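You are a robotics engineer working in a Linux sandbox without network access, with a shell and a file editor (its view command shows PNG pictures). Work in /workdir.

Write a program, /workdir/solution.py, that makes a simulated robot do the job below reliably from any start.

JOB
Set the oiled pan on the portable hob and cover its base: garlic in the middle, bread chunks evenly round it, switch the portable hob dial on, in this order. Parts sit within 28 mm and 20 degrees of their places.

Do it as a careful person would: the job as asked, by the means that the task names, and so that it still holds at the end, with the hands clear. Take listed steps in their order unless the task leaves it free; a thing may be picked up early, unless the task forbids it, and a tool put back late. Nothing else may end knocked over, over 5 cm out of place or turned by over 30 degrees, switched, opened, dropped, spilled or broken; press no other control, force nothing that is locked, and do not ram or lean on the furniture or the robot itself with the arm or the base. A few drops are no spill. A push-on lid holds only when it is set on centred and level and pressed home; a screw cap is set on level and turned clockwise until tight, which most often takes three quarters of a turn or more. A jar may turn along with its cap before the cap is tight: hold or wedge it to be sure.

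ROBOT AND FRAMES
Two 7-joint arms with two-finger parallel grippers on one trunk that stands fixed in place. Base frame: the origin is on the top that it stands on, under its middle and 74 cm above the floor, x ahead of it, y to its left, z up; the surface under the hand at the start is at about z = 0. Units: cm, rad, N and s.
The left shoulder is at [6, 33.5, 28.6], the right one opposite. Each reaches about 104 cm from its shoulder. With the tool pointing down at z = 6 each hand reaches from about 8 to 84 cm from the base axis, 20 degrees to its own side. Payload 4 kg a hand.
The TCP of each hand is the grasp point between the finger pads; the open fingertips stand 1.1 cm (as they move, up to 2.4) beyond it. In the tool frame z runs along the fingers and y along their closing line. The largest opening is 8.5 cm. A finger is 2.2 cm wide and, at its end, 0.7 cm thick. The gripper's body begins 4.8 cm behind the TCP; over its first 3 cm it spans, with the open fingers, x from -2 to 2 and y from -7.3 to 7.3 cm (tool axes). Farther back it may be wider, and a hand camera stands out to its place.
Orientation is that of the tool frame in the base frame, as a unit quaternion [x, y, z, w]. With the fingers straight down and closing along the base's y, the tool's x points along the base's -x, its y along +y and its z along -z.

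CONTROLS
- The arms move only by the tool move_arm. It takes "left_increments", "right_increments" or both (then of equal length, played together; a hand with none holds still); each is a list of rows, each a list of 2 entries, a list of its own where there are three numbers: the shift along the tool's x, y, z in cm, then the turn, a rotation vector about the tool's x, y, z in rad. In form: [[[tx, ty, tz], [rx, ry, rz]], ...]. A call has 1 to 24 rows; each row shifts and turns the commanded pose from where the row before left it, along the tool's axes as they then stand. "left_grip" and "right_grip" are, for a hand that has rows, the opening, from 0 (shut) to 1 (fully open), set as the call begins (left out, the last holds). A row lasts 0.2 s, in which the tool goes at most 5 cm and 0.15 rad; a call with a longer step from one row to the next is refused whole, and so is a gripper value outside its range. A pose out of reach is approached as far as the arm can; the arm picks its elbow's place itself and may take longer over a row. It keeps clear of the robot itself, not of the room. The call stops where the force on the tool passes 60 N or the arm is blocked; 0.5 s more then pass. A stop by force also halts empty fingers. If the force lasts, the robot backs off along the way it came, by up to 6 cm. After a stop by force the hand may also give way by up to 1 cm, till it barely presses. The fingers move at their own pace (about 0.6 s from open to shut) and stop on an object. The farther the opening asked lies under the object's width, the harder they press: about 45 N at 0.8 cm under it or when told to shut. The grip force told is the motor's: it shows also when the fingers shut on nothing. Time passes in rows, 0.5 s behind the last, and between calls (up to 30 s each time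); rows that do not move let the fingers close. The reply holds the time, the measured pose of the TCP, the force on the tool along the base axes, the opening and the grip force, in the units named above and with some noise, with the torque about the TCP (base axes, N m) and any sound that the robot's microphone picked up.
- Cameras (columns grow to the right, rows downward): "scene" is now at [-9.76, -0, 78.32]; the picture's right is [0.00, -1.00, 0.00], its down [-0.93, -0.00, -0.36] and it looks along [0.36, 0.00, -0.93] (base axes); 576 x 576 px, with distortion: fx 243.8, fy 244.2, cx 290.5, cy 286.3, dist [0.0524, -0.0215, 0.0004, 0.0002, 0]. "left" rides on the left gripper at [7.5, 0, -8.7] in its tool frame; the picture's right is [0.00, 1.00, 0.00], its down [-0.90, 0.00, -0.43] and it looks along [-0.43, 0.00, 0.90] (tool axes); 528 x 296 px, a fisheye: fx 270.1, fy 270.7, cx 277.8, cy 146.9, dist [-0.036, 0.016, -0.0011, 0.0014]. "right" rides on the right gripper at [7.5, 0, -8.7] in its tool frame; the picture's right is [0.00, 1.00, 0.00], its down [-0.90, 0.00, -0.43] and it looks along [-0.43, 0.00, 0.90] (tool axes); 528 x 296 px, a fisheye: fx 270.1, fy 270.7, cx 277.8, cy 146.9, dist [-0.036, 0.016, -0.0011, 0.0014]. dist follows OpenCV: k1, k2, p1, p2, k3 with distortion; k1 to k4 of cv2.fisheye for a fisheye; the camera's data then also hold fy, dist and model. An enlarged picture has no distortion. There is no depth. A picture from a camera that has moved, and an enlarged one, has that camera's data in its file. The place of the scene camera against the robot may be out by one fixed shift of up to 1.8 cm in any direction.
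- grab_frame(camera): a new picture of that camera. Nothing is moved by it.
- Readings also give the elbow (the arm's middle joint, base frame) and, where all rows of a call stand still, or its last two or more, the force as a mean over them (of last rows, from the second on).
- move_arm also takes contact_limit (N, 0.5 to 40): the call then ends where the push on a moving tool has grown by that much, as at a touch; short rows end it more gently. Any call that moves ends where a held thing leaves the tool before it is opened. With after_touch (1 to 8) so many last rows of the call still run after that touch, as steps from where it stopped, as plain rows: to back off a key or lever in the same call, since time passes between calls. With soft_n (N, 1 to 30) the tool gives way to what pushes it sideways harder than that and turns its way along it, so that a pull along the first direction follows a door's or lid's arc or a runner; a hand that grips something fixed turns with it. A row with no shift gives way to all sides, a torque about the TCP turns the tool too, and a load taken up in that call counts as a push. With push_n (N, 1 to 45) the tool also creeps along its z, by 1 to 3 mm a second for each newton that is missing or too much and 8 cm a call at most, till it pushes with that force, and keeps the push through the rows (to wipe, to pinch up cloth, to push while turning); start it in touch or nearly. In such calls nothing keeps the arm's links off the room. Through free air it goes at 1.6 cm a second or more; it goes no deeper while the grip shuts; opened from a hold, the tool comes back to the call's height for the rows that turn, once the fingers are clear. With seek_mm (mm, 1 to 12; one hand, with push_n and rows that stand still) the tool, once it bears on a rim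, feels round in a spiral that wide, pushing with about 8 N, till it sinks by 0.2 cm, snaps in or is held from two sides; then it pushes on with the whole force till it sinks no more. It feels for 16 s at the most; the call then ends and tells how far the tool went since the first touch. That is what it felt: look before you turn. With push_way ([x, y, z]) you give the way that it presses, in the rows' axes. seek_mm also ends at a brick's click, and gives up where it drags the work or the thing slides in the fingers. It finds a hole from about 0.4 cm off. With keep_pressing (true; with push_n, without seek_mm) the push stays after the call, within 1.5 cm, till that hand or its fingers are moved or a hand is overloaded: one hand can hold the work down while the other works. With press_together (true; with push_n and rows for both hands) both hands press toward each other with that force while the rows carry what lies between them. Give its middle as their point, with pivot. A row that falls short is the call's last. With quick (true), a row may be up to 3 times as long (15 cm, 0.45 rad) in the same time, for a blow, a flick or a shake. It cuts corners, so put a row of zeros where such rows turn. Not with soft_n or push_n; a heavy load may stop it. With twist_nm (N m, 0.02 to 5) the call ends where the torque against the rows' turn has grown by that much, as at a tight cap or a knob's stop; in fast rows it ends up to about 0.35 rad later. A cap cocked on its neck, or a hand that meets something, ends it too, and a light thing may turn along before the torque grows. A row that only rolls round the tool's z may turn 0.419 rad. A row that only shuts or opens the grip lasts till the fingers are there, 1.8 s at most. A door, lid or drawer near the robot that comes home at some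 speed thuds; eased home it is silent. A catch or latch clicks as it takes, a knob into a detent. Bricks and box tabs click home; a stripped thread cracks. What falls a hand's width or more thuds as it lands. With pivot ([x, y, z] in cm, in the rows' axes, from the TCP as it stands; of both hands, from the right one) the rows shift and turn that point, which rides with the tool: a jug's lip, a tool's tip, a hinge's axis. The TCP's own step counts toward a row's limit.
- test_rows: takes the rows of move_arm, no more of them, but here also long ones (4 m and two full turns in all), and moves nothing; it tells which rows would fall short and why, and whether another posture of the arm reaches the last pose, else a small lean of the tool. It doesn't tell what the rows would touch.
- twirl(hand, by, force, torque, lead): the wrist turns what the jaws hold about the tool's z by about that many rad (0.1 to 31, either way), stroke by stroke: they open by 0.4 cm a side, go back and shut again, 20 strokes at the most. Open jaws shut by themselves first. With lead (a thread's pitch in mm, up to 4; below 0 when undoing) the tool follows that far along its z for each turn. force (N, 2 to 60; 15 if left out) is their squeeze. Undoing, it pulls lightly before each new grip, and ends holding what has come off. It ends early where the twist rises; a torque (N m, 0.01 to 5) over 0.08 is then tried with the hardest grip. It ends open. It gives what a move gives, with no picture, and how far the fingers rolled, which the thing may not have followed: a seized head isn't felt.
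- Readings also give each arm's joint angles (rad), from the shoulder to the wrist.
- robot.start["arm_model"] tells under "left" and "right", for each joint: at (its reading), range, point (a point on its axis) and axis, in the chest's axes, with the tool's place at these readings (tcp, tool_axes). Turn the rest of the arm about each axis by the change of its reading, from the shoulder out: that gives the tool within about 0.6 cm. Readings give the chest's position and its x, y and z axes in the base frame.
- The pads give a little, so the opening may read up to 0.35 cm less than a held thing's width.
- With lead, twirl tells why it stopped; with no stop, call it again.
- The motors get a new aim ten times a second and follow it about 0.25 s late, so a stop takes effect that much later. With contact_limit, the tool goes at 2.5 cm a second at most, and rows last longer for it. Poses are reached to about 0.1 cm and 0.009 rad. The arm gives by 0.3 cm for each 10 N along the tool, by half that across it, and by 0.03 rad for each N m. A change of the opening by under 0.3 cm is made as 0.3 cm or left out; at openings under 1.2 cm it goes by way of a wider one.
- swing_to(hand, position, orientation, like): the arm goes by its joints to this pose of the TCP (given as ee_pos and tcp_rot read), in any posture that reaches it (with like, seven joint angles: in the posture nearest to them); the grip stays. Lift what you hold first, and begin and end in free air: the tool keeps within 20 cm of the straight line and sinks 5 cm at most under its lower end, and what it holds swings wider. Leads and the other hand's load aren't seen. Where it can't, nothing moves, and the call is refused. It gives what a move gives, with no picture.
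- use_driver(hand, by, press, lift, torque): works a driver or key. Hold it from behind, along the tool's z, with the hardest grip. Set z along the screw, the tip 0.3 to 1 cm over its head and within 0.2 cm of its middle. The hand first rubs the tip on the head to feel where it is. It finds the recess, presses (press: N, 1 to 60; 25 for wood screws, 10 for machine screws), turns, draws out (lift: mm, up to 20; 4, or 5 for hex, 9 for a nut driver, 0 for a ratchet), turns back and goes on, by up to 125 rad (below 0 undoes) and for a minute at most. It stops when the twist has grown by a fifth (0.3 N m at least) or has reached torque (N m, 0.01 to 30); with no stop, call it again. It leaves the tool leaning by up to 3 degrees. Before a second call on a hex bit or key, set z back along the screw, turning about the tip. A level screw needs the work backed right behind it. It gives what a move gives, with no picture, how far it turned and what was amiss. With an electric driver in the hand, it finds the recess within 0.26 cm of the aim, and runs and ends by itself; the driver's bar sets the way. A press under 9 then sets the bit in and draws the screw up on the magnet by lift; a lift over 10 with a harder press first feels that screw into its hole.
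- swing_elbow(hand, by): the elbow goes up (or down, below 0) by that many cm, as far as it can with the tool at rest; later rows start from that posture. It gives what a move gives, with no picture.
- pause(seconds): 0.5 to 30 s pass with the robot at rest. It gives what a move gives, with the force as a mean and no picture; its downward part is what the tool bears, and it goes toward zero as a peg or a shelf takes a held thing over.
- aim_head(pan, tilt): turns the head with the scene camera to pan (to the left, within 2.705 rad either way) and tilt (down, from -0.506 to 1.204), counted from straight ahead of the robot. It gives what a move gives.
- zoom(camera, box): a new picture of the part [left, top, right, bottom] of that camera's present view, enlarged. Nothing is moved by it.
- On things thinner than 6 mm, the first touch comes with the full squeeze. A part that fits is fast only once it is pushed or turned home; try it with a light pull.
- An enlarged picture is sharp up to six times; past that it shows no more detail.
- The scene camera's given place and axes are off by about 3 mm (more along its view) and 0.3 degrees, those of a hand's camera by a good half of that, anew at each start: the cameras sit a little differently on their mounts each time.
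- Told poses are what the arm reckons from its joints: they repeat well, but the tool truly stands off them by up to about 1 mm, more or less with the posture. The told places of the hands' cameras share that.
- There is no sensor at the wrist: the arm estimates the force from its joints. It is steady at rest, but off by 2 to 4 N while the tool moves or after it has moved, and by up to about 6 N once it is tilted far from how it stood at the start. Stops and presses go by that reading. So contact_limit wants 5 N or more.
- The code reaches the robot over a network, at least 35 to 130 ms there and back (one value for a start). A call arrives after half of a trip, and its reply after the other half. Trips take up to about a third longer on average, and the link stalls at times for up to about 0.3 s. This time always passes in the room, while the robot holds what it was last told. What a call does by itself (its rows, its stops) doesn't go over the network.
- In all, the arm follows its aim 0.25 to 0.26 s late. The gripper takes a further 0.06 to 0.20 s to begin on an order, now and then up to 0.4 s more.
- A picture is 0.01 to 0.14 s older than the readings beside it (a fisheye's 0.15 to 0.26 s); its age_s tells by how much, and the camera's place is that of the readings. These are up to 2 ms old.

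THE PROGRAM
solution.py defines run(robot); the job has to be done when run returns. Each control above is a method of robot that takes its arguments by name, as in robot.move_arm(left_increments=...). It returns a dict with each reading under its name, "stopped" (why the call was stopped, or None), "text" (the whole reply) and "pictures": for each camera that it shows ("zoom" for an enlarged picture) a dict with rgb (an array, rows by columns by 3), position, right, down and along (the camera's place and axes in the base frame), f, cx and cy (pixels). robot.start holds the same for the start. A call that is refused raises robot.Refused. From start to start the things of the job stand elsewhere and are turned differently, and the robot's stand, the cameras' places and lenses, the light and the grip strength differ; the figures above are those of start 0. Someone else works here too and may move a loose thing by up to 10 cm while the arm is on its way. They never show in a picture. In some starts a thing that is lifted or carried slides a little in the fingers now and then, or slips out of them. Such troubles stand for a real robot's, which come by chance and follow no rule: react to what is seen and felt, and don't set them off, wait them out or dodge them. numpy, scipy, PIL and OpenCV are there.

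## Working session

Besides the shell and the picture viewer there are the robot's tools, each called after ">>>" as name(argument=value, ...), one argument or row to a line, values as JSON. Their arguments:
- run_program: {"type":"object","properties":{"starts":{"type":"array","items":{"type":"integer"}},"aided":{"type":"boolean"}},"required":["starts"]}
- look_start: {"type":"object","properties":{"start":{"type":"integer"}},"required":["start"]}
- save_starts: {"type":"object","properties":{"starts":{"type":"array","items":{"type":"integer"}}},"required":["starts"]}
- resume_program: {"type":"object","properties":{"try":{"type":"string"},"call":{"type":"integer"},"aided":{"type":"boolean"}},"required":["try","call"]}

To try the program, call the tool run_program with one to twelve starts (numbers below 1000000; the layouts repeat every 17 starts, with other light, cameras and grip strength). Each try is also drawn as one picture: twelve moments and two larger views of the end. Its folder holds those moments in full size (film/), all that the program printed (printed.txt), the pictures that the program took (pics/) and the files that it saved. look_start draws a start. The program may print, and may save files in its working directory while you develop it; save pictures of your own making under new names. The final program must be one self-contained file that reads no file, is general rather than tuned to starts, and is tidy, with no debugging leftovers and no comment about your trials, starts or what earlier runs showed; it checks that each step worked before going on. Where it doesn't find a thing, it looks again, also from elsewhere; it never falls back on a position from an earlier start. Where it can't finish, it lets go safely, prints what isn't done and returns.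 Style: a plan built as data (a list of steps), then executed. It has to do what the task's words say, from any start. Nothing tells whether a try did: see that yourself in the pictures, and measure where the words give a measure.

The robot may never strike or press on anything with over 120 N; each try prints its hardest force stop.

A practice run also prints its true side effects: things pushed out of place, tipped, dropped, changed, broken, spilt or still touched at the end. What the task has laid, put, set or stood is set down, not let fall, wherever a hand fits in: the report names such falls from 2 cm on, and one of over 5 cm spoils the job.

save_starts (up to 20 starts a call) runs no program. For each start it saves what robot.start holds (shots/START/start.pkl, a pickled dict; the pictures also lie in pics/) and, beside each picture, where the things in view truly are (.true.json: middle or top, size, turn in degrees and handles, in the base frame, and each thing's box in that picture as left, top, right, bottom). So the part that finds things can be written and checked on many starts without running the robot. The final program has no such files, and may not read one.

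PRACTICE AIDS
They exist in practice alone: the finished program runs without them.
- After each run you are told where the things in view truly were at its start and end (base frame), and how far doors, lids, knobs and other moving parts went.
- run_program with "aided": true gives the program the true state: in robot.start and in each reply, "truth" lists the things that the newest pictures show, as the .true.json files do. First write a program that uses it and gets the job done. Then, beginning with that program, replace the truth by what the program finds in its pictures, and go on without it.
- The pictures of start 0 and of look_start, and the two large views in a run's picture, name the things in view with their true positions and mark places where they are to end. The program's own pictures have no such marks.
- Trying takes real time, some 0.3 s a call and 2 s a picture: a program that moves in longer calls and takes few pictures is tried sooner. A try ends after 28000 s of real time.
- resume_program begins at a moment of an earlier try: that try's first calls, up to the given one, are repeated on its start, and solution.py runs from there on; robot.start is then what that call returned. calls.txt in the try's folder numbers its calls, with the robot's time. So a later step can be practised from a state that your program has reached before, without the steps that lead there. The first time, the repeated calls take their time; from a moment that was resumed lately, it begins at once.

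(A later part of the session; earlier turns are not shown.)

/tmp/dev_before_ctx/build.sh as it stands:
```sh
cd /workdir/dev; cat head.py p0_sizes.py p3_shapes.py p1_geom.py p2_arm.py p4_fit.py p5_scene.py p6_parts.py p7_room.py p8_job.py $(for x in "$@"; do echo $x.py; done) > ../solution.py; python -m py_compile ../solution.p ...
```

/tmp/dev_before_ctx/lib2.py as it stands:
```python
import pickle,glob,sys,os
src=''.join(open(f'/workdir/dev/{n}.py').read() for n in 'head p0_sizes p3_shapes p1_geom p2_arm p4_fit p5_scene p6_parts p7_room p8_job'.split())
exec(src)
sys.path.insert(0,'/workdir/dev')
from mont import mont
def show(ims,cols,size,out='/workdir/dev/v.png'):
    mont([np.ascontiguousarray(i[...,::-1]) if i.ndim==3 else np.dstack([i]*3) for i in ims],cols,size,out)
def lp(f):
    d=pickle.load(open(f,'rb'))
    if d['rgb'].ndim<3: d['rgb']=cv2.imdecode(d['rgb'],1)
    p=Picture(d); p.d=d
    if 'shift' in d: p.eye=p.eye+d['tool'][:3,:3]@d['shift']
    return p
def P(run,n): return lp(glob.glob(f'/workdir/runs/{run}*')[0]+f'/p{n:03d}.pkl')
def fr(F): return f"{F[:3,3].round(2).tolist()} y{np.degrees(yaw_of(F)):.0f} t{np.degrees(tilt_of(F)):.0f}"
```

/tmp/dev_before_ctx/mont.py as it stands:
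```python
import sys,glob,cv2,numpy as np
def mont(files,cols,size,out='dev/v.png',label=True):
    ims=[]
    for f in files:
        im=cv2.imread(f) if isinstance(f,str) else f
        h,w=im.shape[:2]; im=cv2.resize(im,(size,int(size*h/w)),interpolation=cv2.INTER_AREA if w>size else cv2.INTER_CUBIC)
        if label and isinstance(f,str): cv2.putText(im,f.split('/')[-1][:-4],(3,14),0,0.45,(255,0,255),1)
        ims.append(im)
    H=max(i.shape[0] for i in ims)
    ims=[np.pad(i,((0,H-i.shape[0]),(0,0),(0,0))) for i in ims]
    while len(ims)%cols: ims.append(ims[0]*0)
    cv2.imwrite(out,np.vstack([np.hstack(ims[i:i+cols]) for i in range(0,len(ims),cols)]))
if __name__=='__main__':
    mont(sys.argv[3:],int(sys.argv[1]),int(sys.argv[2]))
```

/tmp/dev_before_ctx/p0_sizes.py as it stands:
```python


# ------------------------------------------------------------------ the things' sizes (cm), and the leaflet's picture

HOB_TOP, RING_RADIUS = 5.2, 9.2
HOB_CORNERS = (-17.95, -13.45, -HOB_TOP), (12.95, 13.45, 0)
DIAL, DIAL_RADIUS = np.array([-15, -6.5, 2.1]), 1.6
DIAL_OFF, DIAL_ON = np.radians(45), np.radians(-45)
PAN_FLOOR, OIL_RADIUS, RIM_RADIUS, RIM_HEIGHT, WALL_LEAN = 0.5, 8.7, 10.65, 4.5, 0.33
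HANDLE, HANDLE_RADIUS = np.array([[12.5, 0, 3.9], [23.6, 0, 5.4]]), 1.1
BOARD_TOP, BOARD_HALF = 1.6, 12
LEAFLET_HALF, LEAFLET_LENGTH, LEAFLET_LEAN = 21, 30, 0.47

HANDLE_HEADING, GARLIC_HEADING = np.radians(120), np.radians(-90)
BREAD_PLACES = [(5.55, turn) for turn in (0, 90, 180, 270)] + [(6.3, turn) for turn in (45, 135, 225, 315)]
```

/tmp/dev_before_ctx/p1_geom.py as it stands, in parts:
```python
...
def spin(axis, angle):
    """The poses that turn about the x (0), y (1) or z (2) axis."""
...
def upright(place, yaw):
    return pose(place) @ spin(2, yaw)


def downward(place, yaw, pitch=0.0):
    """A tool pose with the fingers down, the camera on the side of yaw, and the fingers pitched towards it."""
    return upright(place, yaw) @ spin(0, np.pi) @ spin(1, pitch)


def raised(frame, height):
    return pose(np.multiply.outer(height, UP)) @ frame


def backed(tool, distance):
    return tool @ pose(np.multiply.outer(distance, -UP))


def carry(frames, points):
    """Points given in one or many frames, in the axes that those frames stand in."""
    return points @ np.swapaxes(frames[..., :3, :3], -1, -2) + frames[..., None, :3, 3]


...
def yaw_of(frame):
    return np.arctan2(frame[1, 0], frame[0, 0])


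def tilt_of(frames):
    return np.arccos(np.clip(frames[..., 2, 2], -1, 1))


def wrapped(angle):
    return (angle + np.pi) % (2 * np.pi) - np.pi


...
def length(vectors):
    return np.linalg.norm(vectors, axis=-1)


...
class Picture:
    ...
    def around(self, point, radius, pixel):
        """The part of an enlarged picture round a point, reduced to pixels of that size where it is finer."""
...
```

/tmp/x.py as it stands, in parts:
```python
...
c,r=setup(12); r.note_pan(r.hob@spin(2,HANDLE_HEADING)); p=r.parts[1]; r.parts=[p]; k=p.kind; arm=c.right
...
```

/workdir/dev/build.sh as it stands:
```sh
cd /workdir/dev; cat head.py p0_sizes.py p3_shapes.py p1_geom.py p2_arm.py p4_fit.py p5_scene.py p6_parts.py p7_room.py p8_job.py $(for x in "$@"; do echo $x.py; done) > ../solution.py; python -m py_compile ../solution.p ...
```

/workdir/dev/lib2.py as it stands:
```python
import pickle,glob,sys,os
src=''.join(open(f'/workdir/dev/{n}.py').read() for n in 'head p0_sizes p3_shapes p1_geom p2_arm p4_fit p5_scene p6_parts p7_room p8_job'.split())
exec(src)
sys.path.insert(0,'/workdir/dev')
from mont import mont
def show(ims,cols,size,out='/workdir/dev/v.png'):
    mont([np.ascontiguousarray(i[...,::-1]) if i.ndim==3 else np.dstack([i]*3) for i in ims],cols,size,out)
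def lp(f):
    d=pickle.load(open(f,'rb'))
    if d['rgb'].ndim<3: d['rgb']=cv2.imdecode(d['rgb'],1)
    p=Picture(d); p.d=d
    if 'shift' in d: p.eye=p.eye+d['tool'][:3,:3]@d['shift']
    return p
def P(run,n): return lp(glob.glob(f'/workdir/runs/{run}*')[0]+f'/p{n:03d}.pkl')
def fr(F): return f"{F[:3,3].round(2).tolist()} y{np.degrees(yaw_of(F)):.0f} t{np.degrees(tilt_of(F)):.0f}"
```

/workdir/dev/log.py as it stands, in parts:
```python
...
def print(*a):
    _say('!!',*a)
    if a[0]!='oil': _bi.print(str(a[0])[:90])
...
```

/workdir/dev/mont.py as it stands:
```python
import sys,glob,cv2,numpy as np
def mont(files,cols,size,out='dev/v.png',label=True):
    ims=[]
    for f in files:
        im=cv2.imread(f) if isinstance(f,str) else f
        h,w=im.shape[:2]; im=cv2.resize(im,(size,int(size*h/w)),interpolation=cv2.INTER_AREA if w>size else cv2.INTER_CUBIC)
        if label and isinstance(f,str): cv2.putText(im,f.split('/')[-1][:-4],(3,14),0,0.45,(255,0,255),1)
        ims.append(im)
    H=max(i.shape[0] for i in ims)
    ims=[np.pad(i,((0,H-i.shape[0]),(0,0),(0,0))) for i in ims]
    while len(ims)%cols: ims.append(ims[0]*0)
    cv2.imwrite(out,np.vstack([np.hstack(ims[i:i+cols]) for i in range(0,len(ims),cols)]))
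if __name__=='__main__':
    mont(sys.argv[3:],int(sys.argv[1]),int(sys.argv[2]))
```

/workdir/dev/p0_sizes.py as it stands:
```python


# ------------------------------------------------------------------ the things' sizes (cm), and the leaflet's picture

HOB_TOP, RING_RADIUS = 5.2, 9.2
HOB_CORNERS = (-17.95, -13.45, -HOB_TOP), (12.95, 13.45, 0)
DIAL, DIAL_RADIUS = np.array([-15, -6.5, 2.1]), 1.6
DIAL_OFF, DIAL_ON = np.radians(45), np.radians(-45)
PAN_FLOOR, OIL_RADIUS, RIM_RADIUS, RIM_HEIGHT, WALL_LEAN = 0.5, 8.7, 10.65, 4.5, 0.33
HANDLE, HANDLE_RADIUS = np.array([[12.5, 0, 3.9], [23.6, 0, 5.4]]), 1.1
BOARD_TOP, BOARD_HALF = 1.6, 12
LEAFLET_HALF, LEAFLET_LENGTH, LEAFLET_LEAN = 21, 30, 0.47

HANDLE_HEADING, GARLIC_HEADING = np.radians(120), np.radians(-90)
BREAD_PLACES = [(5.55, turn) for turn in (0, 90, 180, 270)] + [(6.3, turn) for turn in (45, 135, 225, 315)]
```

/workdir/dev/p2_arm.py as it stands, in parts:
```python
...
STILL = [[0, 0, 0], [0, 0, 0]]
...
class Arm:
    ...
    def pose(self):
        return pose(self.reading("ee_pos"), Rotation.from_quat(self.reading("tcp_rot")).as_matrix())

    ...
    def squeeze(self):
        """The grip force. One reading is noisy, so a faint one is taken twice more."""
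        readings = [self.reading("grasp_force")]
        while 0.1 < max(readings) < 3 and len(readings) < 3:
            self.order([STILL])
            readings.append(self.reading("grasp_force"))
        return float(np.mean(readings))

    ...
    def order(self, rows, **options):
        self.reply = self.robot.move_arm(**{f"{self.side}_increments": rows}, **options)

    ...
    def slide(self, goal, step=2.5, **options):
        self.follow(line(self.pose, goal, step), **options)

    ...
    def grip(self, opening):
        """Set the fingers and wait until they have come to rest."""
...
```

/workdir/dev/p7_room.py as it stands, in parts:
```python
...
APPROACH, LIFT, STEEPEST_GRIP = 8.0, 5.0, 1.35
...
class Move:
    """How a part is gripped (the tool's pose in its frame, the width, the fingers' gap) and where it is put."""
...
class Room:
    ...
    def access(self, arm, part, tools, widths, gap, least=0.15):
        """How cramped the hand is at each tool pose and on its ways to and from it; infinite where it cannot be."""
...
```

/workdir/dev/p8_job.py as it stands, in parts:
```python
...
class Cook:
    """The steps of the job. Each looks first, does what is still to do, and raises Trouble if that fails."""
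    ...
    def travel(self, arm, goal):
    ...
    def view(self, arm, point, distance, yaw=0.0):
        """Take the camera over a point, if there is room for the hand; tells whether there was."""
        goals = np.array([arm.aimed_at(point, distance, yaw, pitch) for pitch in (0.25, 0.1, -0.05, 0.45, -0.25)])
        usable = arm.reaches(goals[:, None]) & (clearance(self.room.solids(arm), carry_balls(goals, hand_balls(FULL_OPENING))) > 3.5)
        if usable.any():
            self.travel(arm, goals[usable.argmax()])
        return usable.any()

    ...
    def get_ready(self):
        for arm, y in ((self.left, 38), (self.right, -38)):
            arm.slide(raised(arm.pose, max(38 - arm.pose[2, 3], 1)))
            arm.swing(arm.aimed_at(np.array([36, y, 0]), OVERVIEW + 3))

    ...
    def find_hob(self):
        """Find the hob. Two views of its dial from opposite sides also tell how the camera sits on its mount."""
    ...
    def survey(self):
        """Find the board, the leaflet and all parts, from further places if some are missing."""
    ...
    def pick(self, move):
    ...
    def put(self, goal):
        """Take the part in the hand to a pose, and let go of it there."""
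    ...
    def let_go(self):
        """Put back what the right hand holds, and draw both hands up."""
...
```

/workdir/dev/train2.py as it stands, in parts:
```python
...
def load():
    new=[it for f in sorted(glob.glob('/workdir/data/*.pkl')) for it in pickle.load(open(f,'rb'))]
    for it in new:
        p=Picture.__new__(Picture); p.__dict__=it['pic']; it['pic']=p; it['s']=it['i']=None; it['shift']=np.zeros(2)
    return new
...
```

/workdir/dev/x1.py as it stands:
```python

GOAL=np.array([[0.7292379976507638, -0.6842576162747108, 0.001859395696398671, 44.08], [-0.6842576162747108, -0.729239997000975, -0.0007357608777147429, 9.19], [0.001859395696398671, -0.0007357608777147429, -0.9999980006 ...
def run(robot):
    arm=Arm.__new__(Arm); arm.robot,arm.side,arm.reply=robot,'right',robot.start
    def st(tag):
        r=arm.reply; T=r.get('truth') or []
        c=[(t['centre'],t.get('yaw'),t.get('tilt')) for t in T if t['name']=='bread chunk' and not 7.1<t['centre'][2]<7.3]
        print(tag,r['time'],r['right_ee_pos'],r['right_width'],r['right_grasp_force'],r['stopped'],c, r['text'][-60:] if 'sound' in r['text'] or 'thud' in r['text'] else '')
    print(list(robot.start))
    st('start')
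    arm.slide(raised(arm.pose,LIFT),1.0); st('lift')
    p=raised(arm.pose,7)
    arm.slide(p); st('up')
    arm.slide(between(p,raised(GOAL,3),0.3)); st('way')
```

```bash
cd /workdir; python - <<'E'
s=open('dev/x1.py').read()
s=s[:s.index("    print(list(robot.start))")]+'''    st('start')
    arm.slide(raised(arm.pose,LIFT),1.0); st('lift')
    for i in range(10):
        arm.slide(raised(arm.pose,1.0),0.5); st('up')
'''
s=s.replace(", r['text'][-60:] if 'sound' in r['text'] or 'thud' in r['text'] else ''",", 'thud' in r['text']")
open('dev/x1.py','w').write(s)
E
sh dev/build.sh x1
```

```text
1625 ../solution.py
```

>>> resume_program(
  try="025_start3",
  call=395,
  aided=true,
)

```text
start 3: the program ran to its end; ended at 751 s after 11 calls; force stops 0; side effects: chunk is still touched; picture: runs/027_start3/film.png
truly, at the start (base frame, cm): oiled pan middle [34.5, 46.7, 3.3], turned -133.0 degrees; garlic clove middle [23.1, -1.2, 0.8], turned 176.0 degrees; bread chunk middle [39.8, -30.7, 1.5], turned -115.0 degrees; bread chunk middle [24.1, -22.1, 3.1], turned 164.0 degrees; bread chunk middle [35.3, -7.5, 3.1], turned -6.0 degrees; bread chunk middle [49.6, -8.0, 2.0], turned 6.0 degrees; bread chunk middle [34.9, -22.8, 3.1], turned -4.0 degrees; bread chunk middle [19.1, -9.7, 1.5], turned -107.0 degrees; bread chunk middle [42.8, -14.9, 3.1], turned 91.0 degrees; bread chunk middle [32.1, -29.5, 1.5], turned -66.0 degrees; portable hob dial middle [23.8, 6.9, 6.3], turned to 0.0 degrees (shut 0.0, open 90.0); leaflet middle [62.4, -16.6, 13.3], turned -90.0 degrees; bread board middle [35.0, -15.1, 0.8], turned -90.0 degrees
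truly, at the end (base frame, cm): oiled pan middle [35.4, 19.3, 8.5], turned -147.0 degrees; garlic clove middle [39.1, 14.1, 6.5], turned 89.0 degrees; bread chunk middle [39.7, -30.6, 16.5], turned -115.0 degrees; bread chunk middle [39.0, 8.5, 7.2], turned -86.0 degrees; bread chunk middle [34.3, 18.5, 7.2], turned 137.0 degrees; bread chunk middle [44.5, 14.1, 7.2], turned 3.0 degrees; bread chunk middle [34.5, 9.5, 7.2], turned -131.0 degrees; bread chunk middle [33.5, 14.0, 7.2], turned -180.0 degrees; bread chunk middle [43.6, 18.3, 7.2], turned 50.0 degrees; bread chunk middle [39.1, 19.8, 7.2], turned 90.0 degrees; portable hob dial middle [23.8, 6.9, 6.3], turned to 0.0 degrees (shut 0.0, open 90.0); bread board middle [35.0, -15.1, 0.8], turned -90.0 degrees; leaflet middle [62.4, -16.6, 13.3], turned -90.0 degrees
truly, parts that move: portable hob dial turns from 0 (shut) to 90 (open) degrees: 0 at the start, 0 to 0 on the way, 0 at the end
start 733.1 [39.47, -31.05, 2.94] 3.48 1.0 None [([39.6, -30.6, 1.5], -115.0, 0)] False
lift 735.3 [39.53, -31.06, 7.97] 3.48 1.1 None [([39.7, -30.6, 6.5], -115.0, 0)] False
up 736.7 [39.45, -31.09, 8.96] 3.48 0.9 None [([39.6, -30.6, 7.5], -115.0, 0)] False
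up 738.3 [39.46, -31.05, 9.99] 3.48 1.7 None [([39.6, -30.6, 8.5], -115.0, 0)] False
up 739.9 [39.49, -31.1, 10.92] 3.48 1.2 None [([39.7, -30.6, 9.5], -115.0, 0)] False
up 741.5 [39.46, -31.07, 11.97] 3.48 1.4 None [([39.6, -30.6, 10.5], -115.0, 0)] False
up 743.1 [39.5, -31.08, 12.99] 3.48 0.4 None [([39.7, -30.6, 11.5], -115.0, 0)] False
up 744.8 [39.41, -31.04, 13.95] 3.48 1.1 None [([39.6, -30.6, 12.5], -115.0, 0)] False
up 746.4 [39.49, -31.12, 14.92] 3.48 0.8 None [([39.7, -30.6, 13.5], -115.0, 0)] False
up 748.0 [39.49, -31.05, 15.96] 3.48 1.1 None [([39.7, -30.6, 14.5], -115.0, 0)] False
up 749.6 [39.48, -31.04, 16.95] 3.48 1.0 None [([39.6, -30.6, 15.5], -115.0, 0)] False
up 751.2 [39.48, -31.01, 17.95] 3.48 1.3 None [([39.7, -30.6, 16.5], -115.0, 0)] False
```

```bash
cd /workdir; python - <<'E'
s=open('dev/x1.py').read()
s=s[:s.index("    st('start')")]+'''    st('start')
    arm.grip(3.9); arm.grip(3.3); st('grip'); arm.order([STILL]); st('grip')
    arm.slide(raised(arm.pose,LIFT),1.0); st('lift')
    for i in range(3):
        arm.slide(raised(arm.pose,7)); st('up')
        arm.slide(raised(arm.pose,-7)); st('down')
'''
open('dev/x1.py','w').write(s)
E
sh dev/build.sh x1
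```

```text
1627 ../solution.py
```

>>> resume_program(
  try="025_start3",
  call=395,
  aided=true,
)

```text
start 3: the program ran to its end; ended at 749 s after 10 calls; force stops 0; side effects: chunk is still touched; picture: runs/028_start3/film.png
truly, at the start (base frame, cm): oiled pan middle [34.5, 46.7, 3.3], turned -133.0 degrees; garlic clove middle [23.1, -1.2, 0.8], turned 176.0 degrees; bread chunk middle [39.8, -30.7, 1.5], turned -115.0 degrees; bread chunk middle [24.1, -22.1, 3.1], turned 164.0 degrees; bread chunk middle [35.3, -7.5, 3.1], turned -6.0 degrees; bread chunk middle [49.6, -8.0, 2.0], turned 6.0 degrees; bread chunk middle [34.9, -22.8, 3.1], turned -4.0 degrees; bread chunk middle [19.1, -9.7, 1.5], turned -107.0 degrees; bread chunk middle [42.8, -14.9, 3.1], turned 91.0 degrees; bread chunk middle [32.1, -29.5, 1.5], turned -66.0 degrees; portable hob dial middle [23.8, 6.9, 6.3], turned to 0.0 degrees (shut 0.0, open 90.0); leaflet middle [62.4, -16.6, 13.3], turned -90.0 degrees; bread board middle [35.0, -15.1, 0.8], turned -90.0 degrees
truly, at the end (base frame, cm): oiled pan middle [35.4, 19.3, 8.5], turned -147.0 degrees; garlic clove middle [39.1, 14.1, 6.5], turned 89.0 degrees; bread chunk middle [39.6, -30.7, 6.4], turned -115.0 degrees; bread chunk middle [39.0, 8.5, 7.2], turned -86.0 degrees; bread chunk middle [34.3, 18.5, 7.2], turned 137.0 degrees; bread chunk middle [44.5, 14.1, 7.2], turned 3.0 degrees; bread chunk middle [34.5, 9.5, 7.2], turned -131.0 degrees; bread chunk middle [33.5, 14.0, 7.2], turned -180.0 degrees; bread chunk middle [43.6, 18.3, 7.2], turned 50.0 degrees; bread chunk middle [39.1, 19.8, 7.2], turned 90.0 degrees; portable hob dial middle [23.8, 6.9, 6.3], turned to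 0.0 degrees (shut 0.0, open 90.0); bread board middle [35.0, -15.1, 0.8], turned -90.0 degrees; leaflet middle [62.4, -16.6, 13.3], turned -90.0 degrees
truly, parts that move: portable hob dial turns from 0 (shut) to 90 (open) degrees: 0 at the start, 0 to 0 on the way, 0 at the end
start 733.1 [39.47, -31.05, 2.94] 3.48 1.0 None [([39.6, -30.6, 1.5], -115.0, 0)] False
grip 736.3 [39.48, -31.05, 2.96] 3.36 2.4 None [([39.6, -30.6, 1.5], -115.0, 0)] False
grip 737.1 [39.48, -31.05, 2.96] 3.36 2.0 None [([39.6, -30.6, 1.5], -115.0, 0)] False
lift 739.4 [39.48, -31.07, 7.94] 3.36 2.4 None [([39.6, -30.6, 6.5], -115.0, 0)] False
up 740.9 [39.43, -31.07, 14.95] 3.36 1.7 None [([39.6, -30.6, 13.5], -115.0, 0)] False
down 742.5 [39.44, -31.15, 7.95] 3.36 2.4 None [([39.6, -30.7, 6.5], -115.0, 0)] False
up 744.1 [39.46, -31.13, 14.95] 3.36 2.4 None [([39.7, -30.7, 13.5], -115.0, 0)] False
down 745.8 [39.46, -31.05, 7.92] 3.36 2.5 None [([39.6, -30.6, 6.4], -115.0, 0)] False
up 747.4 [39.48, -31.13, 14.97] 3.36 2.5 None [([39.7, -30.7, 13.5], -115.0, 0)] False
down 749.0 [39.44, -31.11, 7.94] 3.36 2.4 None [([39.6, -30.7, 6.4], -115.0, 0)] False
```

```bash
cd /workdir; python - <<'E'
s=open('dev/x1.py').read()
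s=s[:s.index("    st('start')")]+'''    st('start')
    arm.grip(3.95); arm.grip(3.44); st('grip'); arm.order([STILL]); st('grip')
    arm.slide(raised(arm.pose,LIFT),1.0); st('lift')
    for i in range(5):
        arm.slide(raised(arm.pose,7)); st('up')
        arm.slide(raised(arm.pose,-7)); st('down')
'''
open('dev/x1.py','w').write(s)
E
sh dev/build.sh x1
```

```text
1627 ../solution.py
```

>>> resume_program(
  try="025_start3",
  call=395,
  aided=true,
)

```text
start 3: the program ran to its end; ended at 756 s after 14 calls; force stops 0; side effects: chunk is still touched; picture: runs/029_start3/film.png
truly, at the start (base frame, cm): oiled pan middle [34.5, 46.7, 3.3], turned -133.0 degrees; garlic clove middle [23.1, -1.2, 0.8], turned 176.0 degrees; bread chunk middle [39.8, -30.7, 1.5], turned -115.0 degrees; bread chunk middle [24.1, -22.1, 3.1], turned 164.0 degrees; bread chunk middle [35.3, -7.5, 3.1], turned -6.0 degrees; bread chunk middle [49.6, -8.0, 2.0], turned 6.0 degrees; bread chunk middle [34.9, -22.8, 3.1], turned -4.0 degrees; bread chunk middle [19.1, -9.7, 1.5], turned -107.0 degrees; bread chunk middle [42.8, -14.9, 3.1], turned 91.0 degrees; bread chunk middle [32.1, -29.5, 1.5], turned -66.0 degrees; portable hob dial middle [23.8, 6.9, 6.3], turned to 0.0 degrees (shut 0.0, open 90.0); leaflet middle [62.4, -16.6, 13.3], turned -90.0 degrees; bread board middle [35.0, -15.1, 0.8], turned -90.0 degrees
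truly, at the end (base frame, cm): oiled pan middle [35.4, 19.3, 8.5], turned -147.0 degrees; garlic clove middle [39.1, 14.1, 6.5], turned 89.0 degrees; bread chunk middle [39.7, -30.5, 6.5], turned -114.0 degrees; bread chunk middle [39.0, 8.5, 7.2], turned -86.0 degrees; bread chunk middle [34.3, 18.5, 7.2], turned 137.0 degrees; bread chunk middle [44.5, 14.1, 7.2], turned 3.0 degrees; bread chunk middle [34.5, 9.5, 7.2], turned -131.0 degrees; bread chunk middle [33.5, 14.0, 7.2], turned -180.0 degrees; bread chunk middle [43.6, 18.3, 7.2], turned 50.0 degrees; bread chunk middle [39.1, 19.8, 7.2], turned 90.0 degrees; portable hob dial middle [23.8, 6.9, 6.3], turned to 0.0 degrees (shut 0.0, open 90.0); bread board middle [35.0, -15.1, 0.8], turned -90.0 degrees; leaflet middle [62.4, -16.6, 13.3], turned -90.0 degrees
truly, parts that move: portable hob dial turns from 0 (shut) to 90 (open) degrees: 0 at the start, 0 to 0 on the way, 0 at the end
start 733.1 [39.47, -31.05, 2.94] 3.48 1.0 None [([39.6, -30.6, 1.5], -115.0, 0)] False
grip 736.6 [39.49, -31.05, 2.96] 3.48 0.1 stopped in row 3 (right hand): the held thing left the tool; the commanded pose is now the measured one [([39.7, -30.6, 1.5], -114.0, 0)] False
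grip 737.4 [39.49, -31.05, 2.97] 3.53 0.8 None [([39.7, -30.6, 1.5], -114.0, 0)] False
lift 739.6 [39.52, -31.08, 7.97] 3.53 1.2 None [([39.7, -30.6, 6.5], -114.0, 0)] False
up 741.2 [39.5, -31.11, 15.0] 3.53 1.4 None [([39.7, -30.6, 13.5], -114.0, 0)] False
down 742.8 [39.46, -31.09, 8.03] 3.53 0.4 None [([39.6, -30.6, 6.5], -114.0, 0)] False
up 744.4 [39.53, -31.06, 15.03] 3.53 1.1 None [([39.7, -30.6, 13.5], -114.0, 0)] False
down 746.0 [39.46, -31.11, 7.97] 3.53 0.8 None [([39.6, -30.6, 6.5], -114.0, 0)] False
up 747.6 [39.55, -31.03, 14.99] 3.53 1.1 None [([39.7, -30.5, 13.5], -114.0, 0)] False
down 749.2 [39.52, -31.04, 7.98] 3.53 1.0 None [([39.7, -30.5, 6.5], -114.0, 0)] False
up 750.8 [39.52, -31.01, 14.97] 3.53 1.3 None [([39.7, -30.5, 13.5], -114.0, 0)] False
down 752.4 [39.47, -31.0, 7.99] 3.53 0.9 None [([39.6, -30.5, 6.5], -114.0, 0)] False
up 754.0 [39.52, -31.03, 15.01] 3.53 1.1 None [([39.7, -30.5, 13.5], -114.0, 0)] False
down 755.6 [39.51, -30.97, 8.01] 3.53 1.0 None [([39.7, -30.5, 6.5], -114.0, 0)] False
```

```bash
cd /workdir; python - <<'E'
s=open('dev/x1.py').read()
s=s[:s.index("    st('start')")]+'''    st('start')
    arm.slide(raised(arm.pose,LIFT),1.0); st('lift')
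    for i in range(4):
        arm.slide(raised(arm.pose,7)); st('up')
        if arm.reply['right_grasp_force']<0.15: break
        arm.slide(raised(arm.pose,-7)); st('down')
    print(arm.reply['text'][:1500])
'''
open('dev/x1.py','w').write(s)
E
sh dev/build.sh x1
```

```text
1628 ../solution.py
```

>>> resume_program(
  try="025_start3",
  call=395,
  aided=true,
)

```text
start 3: the program ran to its end; ended at 748 s after 9 calls; force stops 0; side effects: chunk is still touched; picture: runs/030_start3/film.png
truly, at the start (base frame, cm): oiled pan middle [34.5, 46.7, 3.3], turned -133.0 degrees; garlic clove middle [23.1, -1.2, 0.8], turned 176.0 degrees; bread chunk middle [39.8, -30.7, 1.5], turned -115.0 degrees; bread chunk middle [24.1, -22.1, 3.1], turned 164.0 degrees; bread chunk middle [35.3, -7.5, 3.1], turned -6.0 degrees; bread chunk middle [49.6, -8.0, 2.0], turned 6.0 degrees; bread chunk middle [34.9, -22.8, 3.1], turned -4.0 degrees; bread chunk middle [19.1, -9.7, 1.5], turned -107.0 degrees; bread chunk middle [42.8, -14.9, 3.1], turned 91.0 degrees; bread chunk middle [32.1, -29.5, 1.5], turned -66.0 degrees; portable hob dial middle [23.8, 6.9, 6.3], turned to 0.0 degrees (shut 0.0, open 90.0); leaflet middle [62.4, -16.6, 13.3], turned -90.0 degrees; bread board middle [35.0, -15.1, 0.8], turned -90.0 degrees
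truly, at the end (base frame, cm): oiled pan middle [35.4, 19.3, 8.5], turned -147.0 degrees; garlic clove middle [39.1, 14.1, 6.5], turned 89.0 degrees; bread chunk middle [39.5, -30.7, 6.5], turned -115.0 degrees; bread chunk middle [39.0, 8.5, 7.2], turned -86.0 degrees; bread chunk middle [34.3, 18.5, 7.2], turned 137.0 degrees; bread chunk middle [44.5, 14.1, 7.2], turned 3.0 degrees; bread chunk middle [34.5, 9.5, 7.2], turned -131.0 degrees; bread chunk middle [33.5, 14.0, 7.2], turned -180.0 degrees; bread chunk middle [43.6, 18.3, 7.2], turned 50.0 degrees; bread chunk middle [39.1, 19.8, 7.2], turned 90.0 degrees; portable hob dial middle [23.8, 6.9, 6.3], turned to 0.0 degrees (shut 0.0, open 90.0); bread board middle [35.0, -15.1, 0.8], turned -90.0 degrees; leaflet middle [62.4, -16.6, 13.3], turned -90.0 degrees
truly, parts that move: portable hob dial turns from 0 (shut) to 90 (open) degrees: 0 at the start, 0 to 0 on the way, 0 at the end
start 733.1 [39.47, -31.05, 2.94] 3.48 1.0 None [([39.6, -30.6, 1.5], -115.0, 0)] False
lift 735.3 [39.53, -31.06, 7.97] 3.48 1.1 None [([39.7, -30.6, 6.5], -115.0, 0)] False
up 736.9 [39.45, -31.13, 14.98] 3.48 0.9 None [([39.6, -30.7, 13.5], -115.0, 0)] False
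down 738.5 [39.39, -31.13, 7.97] 3.48 1.7 None [([39.6, -30.7, 6.5], -115.0, 0)] False
up 740.1 [39.43, -31.15, 14.97] 3.48 1.2 None [([39.6, -30.7, 13.5], -115.0, 0)] False
down 741.7 [39.43, -31.15, 7.94] 3.48 0.5 None [([39.6, -30.7, 6.5], -115.0, 0)] False
up 743.3 [39.4, -31.12, 14.97] 3.48 1.2 None [([39.6, -30.7, 13.5], -115.0, 0)] False
down 744.9 [39.39, -31.17, 7.94] 3.48 1.2 None [([39.6, -30.7, 6.5], -115.0, 0)] False
up 746.6 [39.45, -31.06, 14.95] 3.48 0.5 None [([39.6, -30.6, 13.5], -115.0, 0)] False
down 748.2 [39.35, -31.12, 7.94] 3.48 0.8 None [([39.5, -30.7, 6.5], -115.0, 0)] False
time: 748.2
left_ee_pos: [20.68, 37.92, 33.59]
left_tcp_rot: [0.992, 0.001, 0.123, 0.001]
left_ft_force: [-0.3, -0.4, -1.0]
left_moment: [0.27, -0.06, -0.14]
left_width: 3.0
left_grasp_force: 0.1
left_joint angles: [-0.286, -0.583, 0.108, 2.157, -0.033, 1.337, 0.386]
left_elbow: [-16.3, 27.0, 63.7]
right_ee_pos: [39.35, -31.12, 7.94]
right_tcp_rot: [-0.528, 0.849, 0.0, -0.001]
right_ft_force: [-0.3, 0.8, 0.5]
right_moment: [0.09, -0.08, -0.04]
right_width: 3.48
right_grasp_force: 0.8
right_joint angles: [0.445, 0.482, 0.52, 2.204, -0.447, 0.557, -1.616]
right_elbow: [24.11, -25.09, 65.69]
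right joints allow a turn about the tool's z of: [2.269, -6.283]
chest position: [0.01, -0.01, 28.57]
chest axes: [[1.0, 0.0, 0.0], [0.0, 1.0, 0.0], [0.0, 0.0, 1.0]]
```

```bash
cd /workdir; grep -n -A22 'def pick' dev/solution_018.py | head -40; for r in 019 020 021; do ls -d runs/${r}_*; cut -c1-170 runs/${r}_*/printed.txt | head -34; done
```

```text
1312:    def pick(self, move):
1313-        arm, part = self.right, move.part
1314-        tool = part.frame @ move.grip
1315-        arm.slide(backed(tool, 3.5))
1316-        arm.slide(tool, slack=0.35, contact_limit=TOUCH)
1317-        for opening in np.arange(move.width - part.kind.squeeze, part.kind.widths.min() - 0.9, -0.31):
1318-            arm.grip(opening)
1319-            if arm.squeeze > 1.6:
1320-                break
1321-        if arm.squeeze < 0.8:
1322-            raise Trouble(f"the fingers found no {part.kind.name}")
1323-        self.load = move
1324-        arm.slide(raised(arm.pose, LIFT), 1.5)
1325-
1326-    def look_in_hand(self):
1327-        arm, move = self.right, self.load
1328-        frame = arm.pose @ inv(move.grip)
1329-        picture = arm.look_closely(frame[:3, 3], 4.2)
1330-        if arm.squeeze < 0.3:
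1331-            raise Trouble(f"the {move.part.kind.name} has slipped")
1332-
1333-    def put(self, goal):
1334-        """Set the part in the hand down at a pose, and take the fingers off it."""
runs/019_start15
5.69 [35.03, -12.62, 4.26]
4.65>4.68/0.1 4.27>4.29/0.1 3.95>3.78/1.7 3.95>3.78/1.4
4.60>4.6/0.1 4.22>4.21/0.0 3.90>3.94/0.2 3.90>3.94/1.3
4.55>4.52/0.1 4.17>4.25/0.1 3.85>3.86/1.1 3.85>3.86/1.1
4.50>4.56/0.1 4.12>4.17/0.1 3.80>3.74/1.8 3.80>3.74/1.7
4.45>4.45/0.0 4.07>4.1/0.5 3.75>3.63/2.1 3.75>3.63/2.5
4.40>4.45/0.0 4.02>4.06/0.0 3.70>3.82/0.0!STOP 3.70>3.08/0.5
5.60>5.66/0.2
runs/020_start15
4.65>4.68/0.1 4.27>4.29/0.1 3.95>3.78/1.7 3.78/1.4 3.78/1.2 3.82/1.7
4.60>4.6/0.0 4.22>4.21/0.1 3.90>3.94/1.2 3.94/0.7 3.94/1.0 3.94/0.9
4.55>4.52/0.0 4.17>4.21/0.1 3.85>3.82/0.8 3.86/1.1 3.86/1.4 3.86/1.1
4.50>4.56/0.1 4.12>4.17/0.0 3.80>3.74/2.0 3.74/1.9 3.74/1.7 3.74/1.5
4.45>4.45/0.1 4.07>4.06/0.0 3.75>3.63/2.7 3.63/2.2 3.63/2.6 3.63/3.6
4.40>4.41/0.1 4.02>4.06/0.3 3.70>3.78/1.1!STOP 3.74/1.1 3.74/0.5 3.74/0.6
3.70>3.74/1.1 3.74/1.1 3.74/0.9 3.74/0.7
5.60>5.69/0.0
runs/021_start15
3.81>3.82/1.2 3.82/1.2 3.82/1.7
3.50>3.51/0.9!STOP 3.51/1.1 3.51/1.3
5.60>5.62/0.0
4.20>4.21/0.1 4.21/0.1
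3.90>3.94/0.1 3.94/0.0
3.60>3.47/2.0 3.47/1.7
3.30>3.39/0.7!STOP 3.35/1.0
5.60>5.69/0.1
```

```bash
cd /workdir; python - <<'E'
s=open('dev/x1.py').read()
s=s[:s.index("    st('start')")]+'''    def rel():
        T=[t for t in arm.reply['truth'] if t['name']=='bread chunk' and not 7.1<t['centre'][2]<7.3 or t['name']=='bread chunk' and t['centre'][1]<0]
        if not T: return None
        return np.array([*(inv(arm.pose)@[*T[0]['centre'],1])[:3],wrapped(np.radians(T[0]['yaw'])-yaw_of(arm.pose))*3,np.radians(T[0]['tilt'])*3])
    st('start'); r0=rel(); rng=np.random.default_rng(1)
    arm.slide(raised(arm.pose,LIFT),1.0); home=arm.pose; W=[]
    for i in range(110):
        goal=pose(rng.uniform((-5,-4,0),(0,4,9)))@home@spin(2,rng.uniform(-.4,.4)) if i%2==0 else home
        arm.slide(goal,slack=99); r=rel(); W.append(arm.opening)
        if r is None or abs(r-r0).max()>0.3 or arm.reply['stopped']:
            st(i); r0=r
            if r is None or length(r[:3])>4: break
    st('end'); print(sorted(set(W)))
'''
open('dev/x1.py','w').write(s)
E
sh dev/build.sh x1
```

```text
1634 ../solution.py
```

>>> resume_program(
  try="025_start3",
  call=395,
  aided=true,
)

```text
start 3: the program ran to its end; ended at 783 s after 30 calls; force stops 0; side effects: none; picture: runs/031_start3/film.png
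truly, at the start (base frame, cm): oiled pan middle [34.5, 46.7, 3.3], turned -133.0 degrees; garlic clove middle [23.1, -1.2, 0.8], turned 176.0 degrees; bread chunk middle [39.8, -30.7, 1.5], turned -115.0 degrees; bread chunk middle [24.1, -22.1, 3.1], turned 164.0 degrees; bread chunk middle [35.3, -7.5, 3.1], turned -6.0 degrees; bread chunk middle [49.6, -8.0, 2.0], turned 6.0 degrees; bread chunk middle [34.9, -22.8, 3.1], turned -4.0 degrees; bread chunk middle [19.1, -9.7, 1.5], turned -107.0 degrees; bread chunk middle [42.8, -14.9, 3.1], turned 91.0 degrees; bread chunk middle [32.1, -29.5, 1.5], turned -66.0 degrees; portable hob dial middle [23.8, 6.9, 6.3], turned to 0.0 degrees (shut 0.0, open 90.0); leaflet middle [62.4, -16.6, 13.3], turned -90.0 degrees; bread board middle [35.0, -15.1, 0.8], turned -90.0 degrees
truly, at the end (base frame, cm): oiled pan middle [35.4, 19.3, 8.5], turned -147.0 degrees; garlic clove middle [39.1, 14.1, 6.5], turned 89.0 degrees; bread chunk middle [37.4, -36.1, 1.3], turned -163.0 degrees; bread chunk middle [39.0, 8.5, 7.2], turned -86.0 degrees; bread chunk middle [34.3, 18.5, 7.2], turned 137.0 degrees; bread chunk middle [44.5, 14.1, 7.2], turned 3.0 degrees; bread chunk middle [34.5, 9.5, 7.2], turned -131.0 degrees; bread chunk middle [33.5, 14.0, 7.2], turned -180.0 degrees; bread chunk middle [43.6, 18.3, 7.2], turned 50.0 degrees; bread chunk middle [39.1, 19.8, 7.2], turned 90.0 degrees; portable hob dial middle [23.8, 6.9, 6.3], turned to 0.0 degrees (shut 0.0, open 90.0); bread board middle [35.0, -15.1, 0.8], turned -90.0 degrees; leaflet middle [62.4, -16.6, 13.3], turned -90.0 degrees
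truly, parts that move: portable hob dial turns from 0 (shut) to 90 (open) degrees: 0 at the start, 0 to 0 on the way, 0 at the end
start 733.1 [39.47, -31.05, 2.94] 3.48 1.0 None [([39.6, -30.6, 1.5], -115.0, 0)] False
28 782.9 [38.86, -28.12, 15.84] 3.43 0.1 None [([37.7, -36.3, 1.2], -165.0, 166)] True
end 782.9 [38.86, -28.12, 15.84] 3.43 0.1 None [([37.7, -36.3, 1.2], -165.0, 166)] True
[3.43, 3.48]
```

```bash
cd /workdir; sed -i "s/    st('start'); r0=rel()/    arm.grip(3.9); arm.grip(3.33); st('start'); r0=rel()/" dev/x1.py; sh dev/build.sh x1
```

```text
1634 ../solution.py
```

>>> resume_program(
  try="025_start3",
  call=395,
  aided=true,
)

```text
start 3: the program ran to its end; ended at 758 s after 15 calls; force stops 0; side effects: none; picture: runs/032_start3/film.png
truly, at the start (base frame, cm): oiled pan middle [34.5, 46.7, 3.3], turned -133.0 degrees; garlic clove middle [23.1, -1.2, 0.8], turned 176.0 degrees; bread chunk middle [39.8, -30.7, 1.5], turned -115.0 degrees; bread chunk middle [24.1, -22.1, 3.1], turned 164.0 degrees; bread chunk middle [35.3, -7.5, 3.1], turned -6.0 degrees; bread chunk middle [49.6, -8.0, 2.0], turned 6.0 degrees; bread chunk middle [34.9, -22.8, 3.1], turned -4.0 degrees; bread chunk middle [19.1, -9.7, 1.5], turned -107.0 degrees; bread chunk middle [42.8, -14.9, 3.1], turned 91.0 degrees; bread chunk middle [32.1, -29.5, 1.5], turned -66.0 degrees; portable hob dial middle [23.8, 6.9, 6.3], turned to 0.0 degrees (shut 0.0, open 90.0); leaflet middle [62.4, -16.6, 13.3], turned -90.0 degrees; bread board middle [35.0, -15.1, 0.8], turned -90.0 degrees
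truly, at the end (base frame, cm): oiled pan middle [35.4, 19.3, 8.5], turned -147.0 degrees; garlic clove middle [39.1, 14.1, 6.5], turned 89.0 degrees; bread chunk middle [40.3, -35.6, 1.9], turned -28.0 degrees; bread chunk middle [39.0, 8.5, 7.2], turned -86.0 degrees; bread chunk middle [34.3, 18.5, 7.2], turned 137.0 degrees; bread chunk middle [44.5, 14.1, 7.2], turned 3.0 degrees; bread chunk middle [34.5, 9.5, 7.2], turned -131.0 degrees; bread chunk middle [33.5, 14.0, 7.2], turned -180.0 degrees; bread chunk middle [43.6, 18.3, 7.2], turned 50.0 degrees; bread chunk middle [39.1, 19.8, 7.2], turned 90.0 degrees; portable hob dial middle [23.8, 6.9, 6.3], turned to 0.0 degrees (shut 0.0, open 90.0); bread board middle [35.0, -15.1, 0.8], turned -90.0 degrees; leaflet middle [62.4, -16.6, 13.3], turned -90.0 degrees
truly, parts that move: portable hob dial turns from 0 (shut) to 90 (open) degrees: 0 at the start, 0 to 0 on the way, 0 at the end
start 736.3 [39.48, -31.05, 2.96] 3.31 2.6 None [([39.6, -30.6, 1.5], -114.0, 0)] False
11 758.4 [39.54, -31.09, 7.94] 3.24 0.0 stopped in row 6 (right hand): the held thing left the tool; the commanded pose is now the measured one [([40.4, -35.7, 1.9], -27.0, 91)] False
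end 758.4 [39.54, -31.09, 7.94] 3.24 0.0 stopped in row 6 (right hand): the held thing left the tool; the commanded pose is now the measured one [([40.4, -35.7, 1.9], -27.0, 91)] False
[3.24, 3.31]
```

```bash
cd /workdir; cat > dev/x2.py <<'E'

VARIANTS={'plain':(0.62,1.43,0,0,0),'deep':(0,1.0,0,0,0),'mid':(0,1.43,0,0,0),'roll':(0.3,1.3,0.15,0,0),'yaw':(0.3,1.3,0,0.15,0),'pitch':(0.3,1.3,0,0,0.26)}
ORDER=['plain','deep','roll','mid','plain','yaw','pitch','deep']
def run(robot):
    import builtins
    cook=Cook(robot); arm=cook.right; room=cook.room; K=cook.kinds['bread chunk']; rng=np.random.default_rng(2)
    cook.get_ready(); cook.find_hob(); cook.survey()
    def chunks(): return [t for t in arm.reply.get('truth',[]) if t['name']=='bread chunk']
    def near(p): return min(chunks(),key=lambda t:length(p-t['centre']))
    n=0
    for part in [p for p in room.parts if p.kind is K and tilt_of(p.frame)<.05]:
        arm.grip(5.1); cook.view(arm,part.frame[:3,3],25); arm.order([STILL])
        t=near(part.frame[:3,3])
        if t['tilt']>2 or length(part.frame[:3,3]-t['centre'])>1: continue
        part.frame=upright(t['centre'],np.radians(t['yaw']))
        for name in ORDER[n%8:]+ORDER:
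            x,z,roll,yaw,pitch=VARIANTS[name]
            G=[downward((x,-0.06,z-2.2),yaw+f)@spin(0,roll)@spin(1,pitch)@pose((0,0,-2.2)) for f in (0,np.pi)]
            G=[g for g in G if room.access(arm,part,(part.frame@g)[None],np.array([3.7]),0.7)[0]<np.inf]
            if G: break
        if not G: continue
        n+=1; g=G[0]; w=np.ptp(carry(inv(g),K.corners)[:,1])
        move=Move(part,g,w,0.7,part.frame,0)
        try:
            cook.travel(arm,backed(part.frame@g,8)); cook.pick(move)
        except Trouble as e:
            builtins.print(name,e); cook.let_go(); continue
        F=arm.squeeze(); home=arm.pose; t0=arm.reply['time']; lost=None; worst=0
        def rel():
            t=near((arm.pose@inv(g))[:3,3])
            return np.array([*(inv(arm.pose)@[*t['centre'],1])[:3],wrapped(np.radians(t['yaw'])-yaw_of(arm.pose@inv(g)))*3,np.radians(t['tilt'])*3])
        r0=rel()
        for i in range(50):
            if abs(rel()[:3]-inv(g)[:3,3]).max()>2.5: lost=i; break
            worst=max(worst,abs(rel()-r0).max())
            arm.slide(pose(rng.uniform((-3,-3,2),(3,3,9)))@home@spin(2,rng.uniform(-.2,.2)) if i%2==0 else home,slack=99)
        builtins.print(name,f"F{F:.1f} w{arm.opening} {'LOST' if lost is not None else 'held'} {arm.reply['time']-t0:.0f}s slide {worst:.2f}")
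        if lost is None: arm.slide(home); cook.put(part.frame)
        else: cook.load=None; arm.slide(raised(arm.pose,8))
E
sh dev/build.sh x2
```

```text
1652 ../solution.py
```

>>> run_program(
  starts=[13,3],
  aided=true,
)

```text
start 13: the program ran to its end; ended at 708 s after 413 calls; force stops 0; side effects: none; picture: runs/033_start13/film.png
truly, at the start (base frame, cm): oiled pan middle [37.6, 40.6, 3.3], turned -142.0 degrees; garlic clove middle [14.2, -5.8, 0.9], turned -72.0 degrees; bread chunk middle [20.6, -15.4, 3.1], turned -178.0 degrees; bread chunk middle [23.4, -37.0, 1.5], turned -10.0 degrees; bread chunk middle [12.7, -22.8, 1.5], turned -176.0 degrees; bread chunk middle [27.4, -18.3, 3.1], turned 21.0 degrees; bread chunk middle [30.3, -25.9, 3.1], turned -8.0 degrees; bread chunk middle [42.2, -7.7, 3.1], turned -170.0 degrees; bread chunk middle [37.3, -36.6, 1.5], turned 117.0 degrees; bread chunk middle [40.4, -25.2, 3.1], turned -148.0 degrees; portable hob dial middle [18.8, 1.9, 6.3], turned to 0.0 degrees (shut 0.0, open 90.0); leaflet middle [57.0, -27.0, 13.3], turned -88.0 degrees; bread board middle [30.8, -18.2, 0.8], turned -93.0 degrees
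truly, at the end (base frame, cm): oiled pan middle [37.6, 40.6, 3.3], turned -142.0 degrees; garlic clove middle [14.2, -5.8, 0.9], turned -72.0 degrees; bread chunk middle [20.7, -15.2, 3.1], turned -171.0 degrees; bread chunk middle [23.4, -37.0, 1.5], turned -10.0 degrees; bread chunk middle [12.7, -22.8, 1.5], turned -176.0 degrees; bread chunk middle [27.5, -18.4, 3.1], turned 21.0 degrees; bread chunk middle [30.3, -26.0, 3.1], turned -7.0 degrees; bread chunk middle [42.2, -7.7, 3.1], turned -170.0 degrees; bread chunk middle [37.5, -36.6, 1.5], turned 123.0 degrees; bread chunk middle [40.3, -25.1, 3.1], turned -149.0 degrees; portable hob dial middle [18.8, 1.9, 6.3], turned to 0.0 degrees (shut 0.0, open 90.0); bread board middle [30.8, -18.2, 0.8], turned -93.0 degrees; leaflet middle [57.0, -27.0, 13.3], turned -88.0 degrees
truly, parts that move: portable hob dial turns from 0 (shut) to 90 (open) degrees: 0 at the start, 0 to 0 on the way, 0 at the end
roll F0.8 w3.55 held 83s slide 0.10
roll F1.1 w3.49 held 83s slide 0.11
roll F2.7 w3.36 held 79s slide 0.13
mid F0.6 w3.55 held 82s slide 0.11
roll F0.9 w3.49 held 79s slide 0.13

start 3: the program ran to its end; ended at 473 s after 279 calls; force stops 0; side effects: none; picture: runs/033_start3/film.png
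truly, at the start (base frame, cm): oiled pan middle [34.5, 46.7, 3.3], turned -133.0 degrees; garlic clove middle [23.1, -1.2, 0.8], turned 176.0 degrees; bread chunk middle [39.8, -30.7, 1.5], turned -115.0 degrees; bread chunk middle [24.1, -22.1, 3.1], turned 164.0 degrees; bread chunk middle [35.3, -7.5, 3.1], turned -6.0 degrees; bread chunk middle [49.6, -8.0, 2.0], turned 6.0 degrees; bread chunk middle [34.9, -22.8, 3.1], turned -4.0 degrees; bread chunk middle [19.1, -9.7, 1.5], turned -107.0 degrees; bread chunk middle [42.8, -14.9, 3.1], turned 91.0 degrees; bread chunk middle [32.1, -29.5, 1.5], turned -66.0 degrees; portable hob dial middle [23.8, 6.9, 6.3], turned to 0.0 degrees (shut 0.0, open 90.0); leaflet middle [62.4, -16.6, 13.3], turned -90.0 degrees; bread board middle [35.0, -15.1, 0.8], turned -90.0 degrees
truly, at the end (base frame, cm): oiled pan middle [34.5, 46.7, 3.3], turned -133.0 degrees; garlic clove middle [23.1, -1.2, 0.8], turned 176.0 degrees; bread chunk middle [48.1, -28.9, 1.5], turned -168.0 degrees; bread chunk middle [24.1, -22.1, 3.1], turned 164.0 degrees; bread chunk middle [35.3, -7.5, 3.1], turned -5.0 degrees; bread chunk middle [49.7, -8.0, 2.0], turned 6.0 degrees; bread chunk middle [39.4, -20.5, 3.1], turned 4.0 degrees; bread chunk middle [19.1, -9.7, 1.5], turned -107.0 degrees; bread chunk middle [33.7, -13.2, 3.1], turned -95.0 degrees; bread chunk middle [32.1, -29.4, 1.5], turned -64.0 degrees; portable hob dial middle [23.8, 6.9, 6.3], turned to 0.0 degrees (shut 0.0, open 90.0); bread board middle [35.0, -15.1, 0.8], turned -90.0 degrees
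truly, parts that move: portable hob dial turns from 0 (shut) to 90 (open) degrees: 0 at the start, 0 to 0 on the way, 0 at the end
plain F1.1 w3.43 LOST 38s slide 0.08
deep the fingers found no bread chunk
roll F0.8 w3.48 LOST 18s slide 0.10
pitch F1.8 w3.43 held 82s slide 0.10
plain F0.9 w3.48 held 79s slide 0.08
```

```bash
cd /workdir; rm -f dev/v.png; cat > /tmp/a.py <<'E'
exec(open('dev/lib2.py').read())
ims=[]
for run,ns in (('025_start3',(23,24,43,44,46,47)),('025_start13',None),('025_start15',None),('025_start0',None)):
    if ns is None:
        ns=[]
        for f in sorted(glob.glob(f'runs/{run}/p*.pkl')):
            d=pickle.load(open(f,'rb'))
            if 'examine' in d['who']: ns.append(int(f[-7:-4]))
            if len(ns)==2: break
    for n in ns:
        p=P(run,n); t=[t for t in p.d['truth'] if t['name']=='garlic clove'][0]
        q=p.around(np.array(t['centre']),2.6,0.01); print(run,n,t['centre'],t['yaw'],t['tilt'],q.rgb.shape,p.rgb.shape)
        ims.append(q.rgb)
show(ims,6,250)
E
python /tmp/a.py
```

```text
025_start3 23 [23.1, -1.2, 0.8] 176.0 151 (238, 238, 3) (528, 528, 3)
025_start3 24 [23.1, -1.2, 0.8] 176.0 151 (238, 238, 3) (528, 528, 3)
025_start3 43 [22.4, -1.1, 0.8] 160.0 151 (239, 239, 3) (528, 528, 3)
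025_start3 44 [22.4, -1.1, 0.8] 160.0 151 (239, 239, 3) (528, 528, 3)
025_start3 46 [15.5, -1.4, 0.8] 143.0 151 (241, 241, 3) (528, 528, 3)
025_start3 47 [15.5, -1.4, 0.8] 143.0 151 (240, 240, 3) (528, 528, 3)
025_start13 21 [14.2, -5.8, 0.9] -72.0 0 (247, 248, 3) (528, 528, 3)
025_start13 22 [14.2, -5.8, 0.9] -72.0 0 (245, 245, 3) (528, 528, 3)
025_start15 21 [28.8, -36.9, 0.9] -81.0 0 (243, 244, 3) (528, 528, 3)
025_start15 22 [28.8, -36.9, 0.9] -81.0 0 (246, 246, 3) (528, 528, 3)
025_start0 21 [43.6, -16.4, 0.9] -55.0 0 (244, 243, 3) (528, 528, 3)
025_start0 22 [43.6, -16.4, 0.9] -55.0 0 (244, 245, 3) (528, 528, 3)
```

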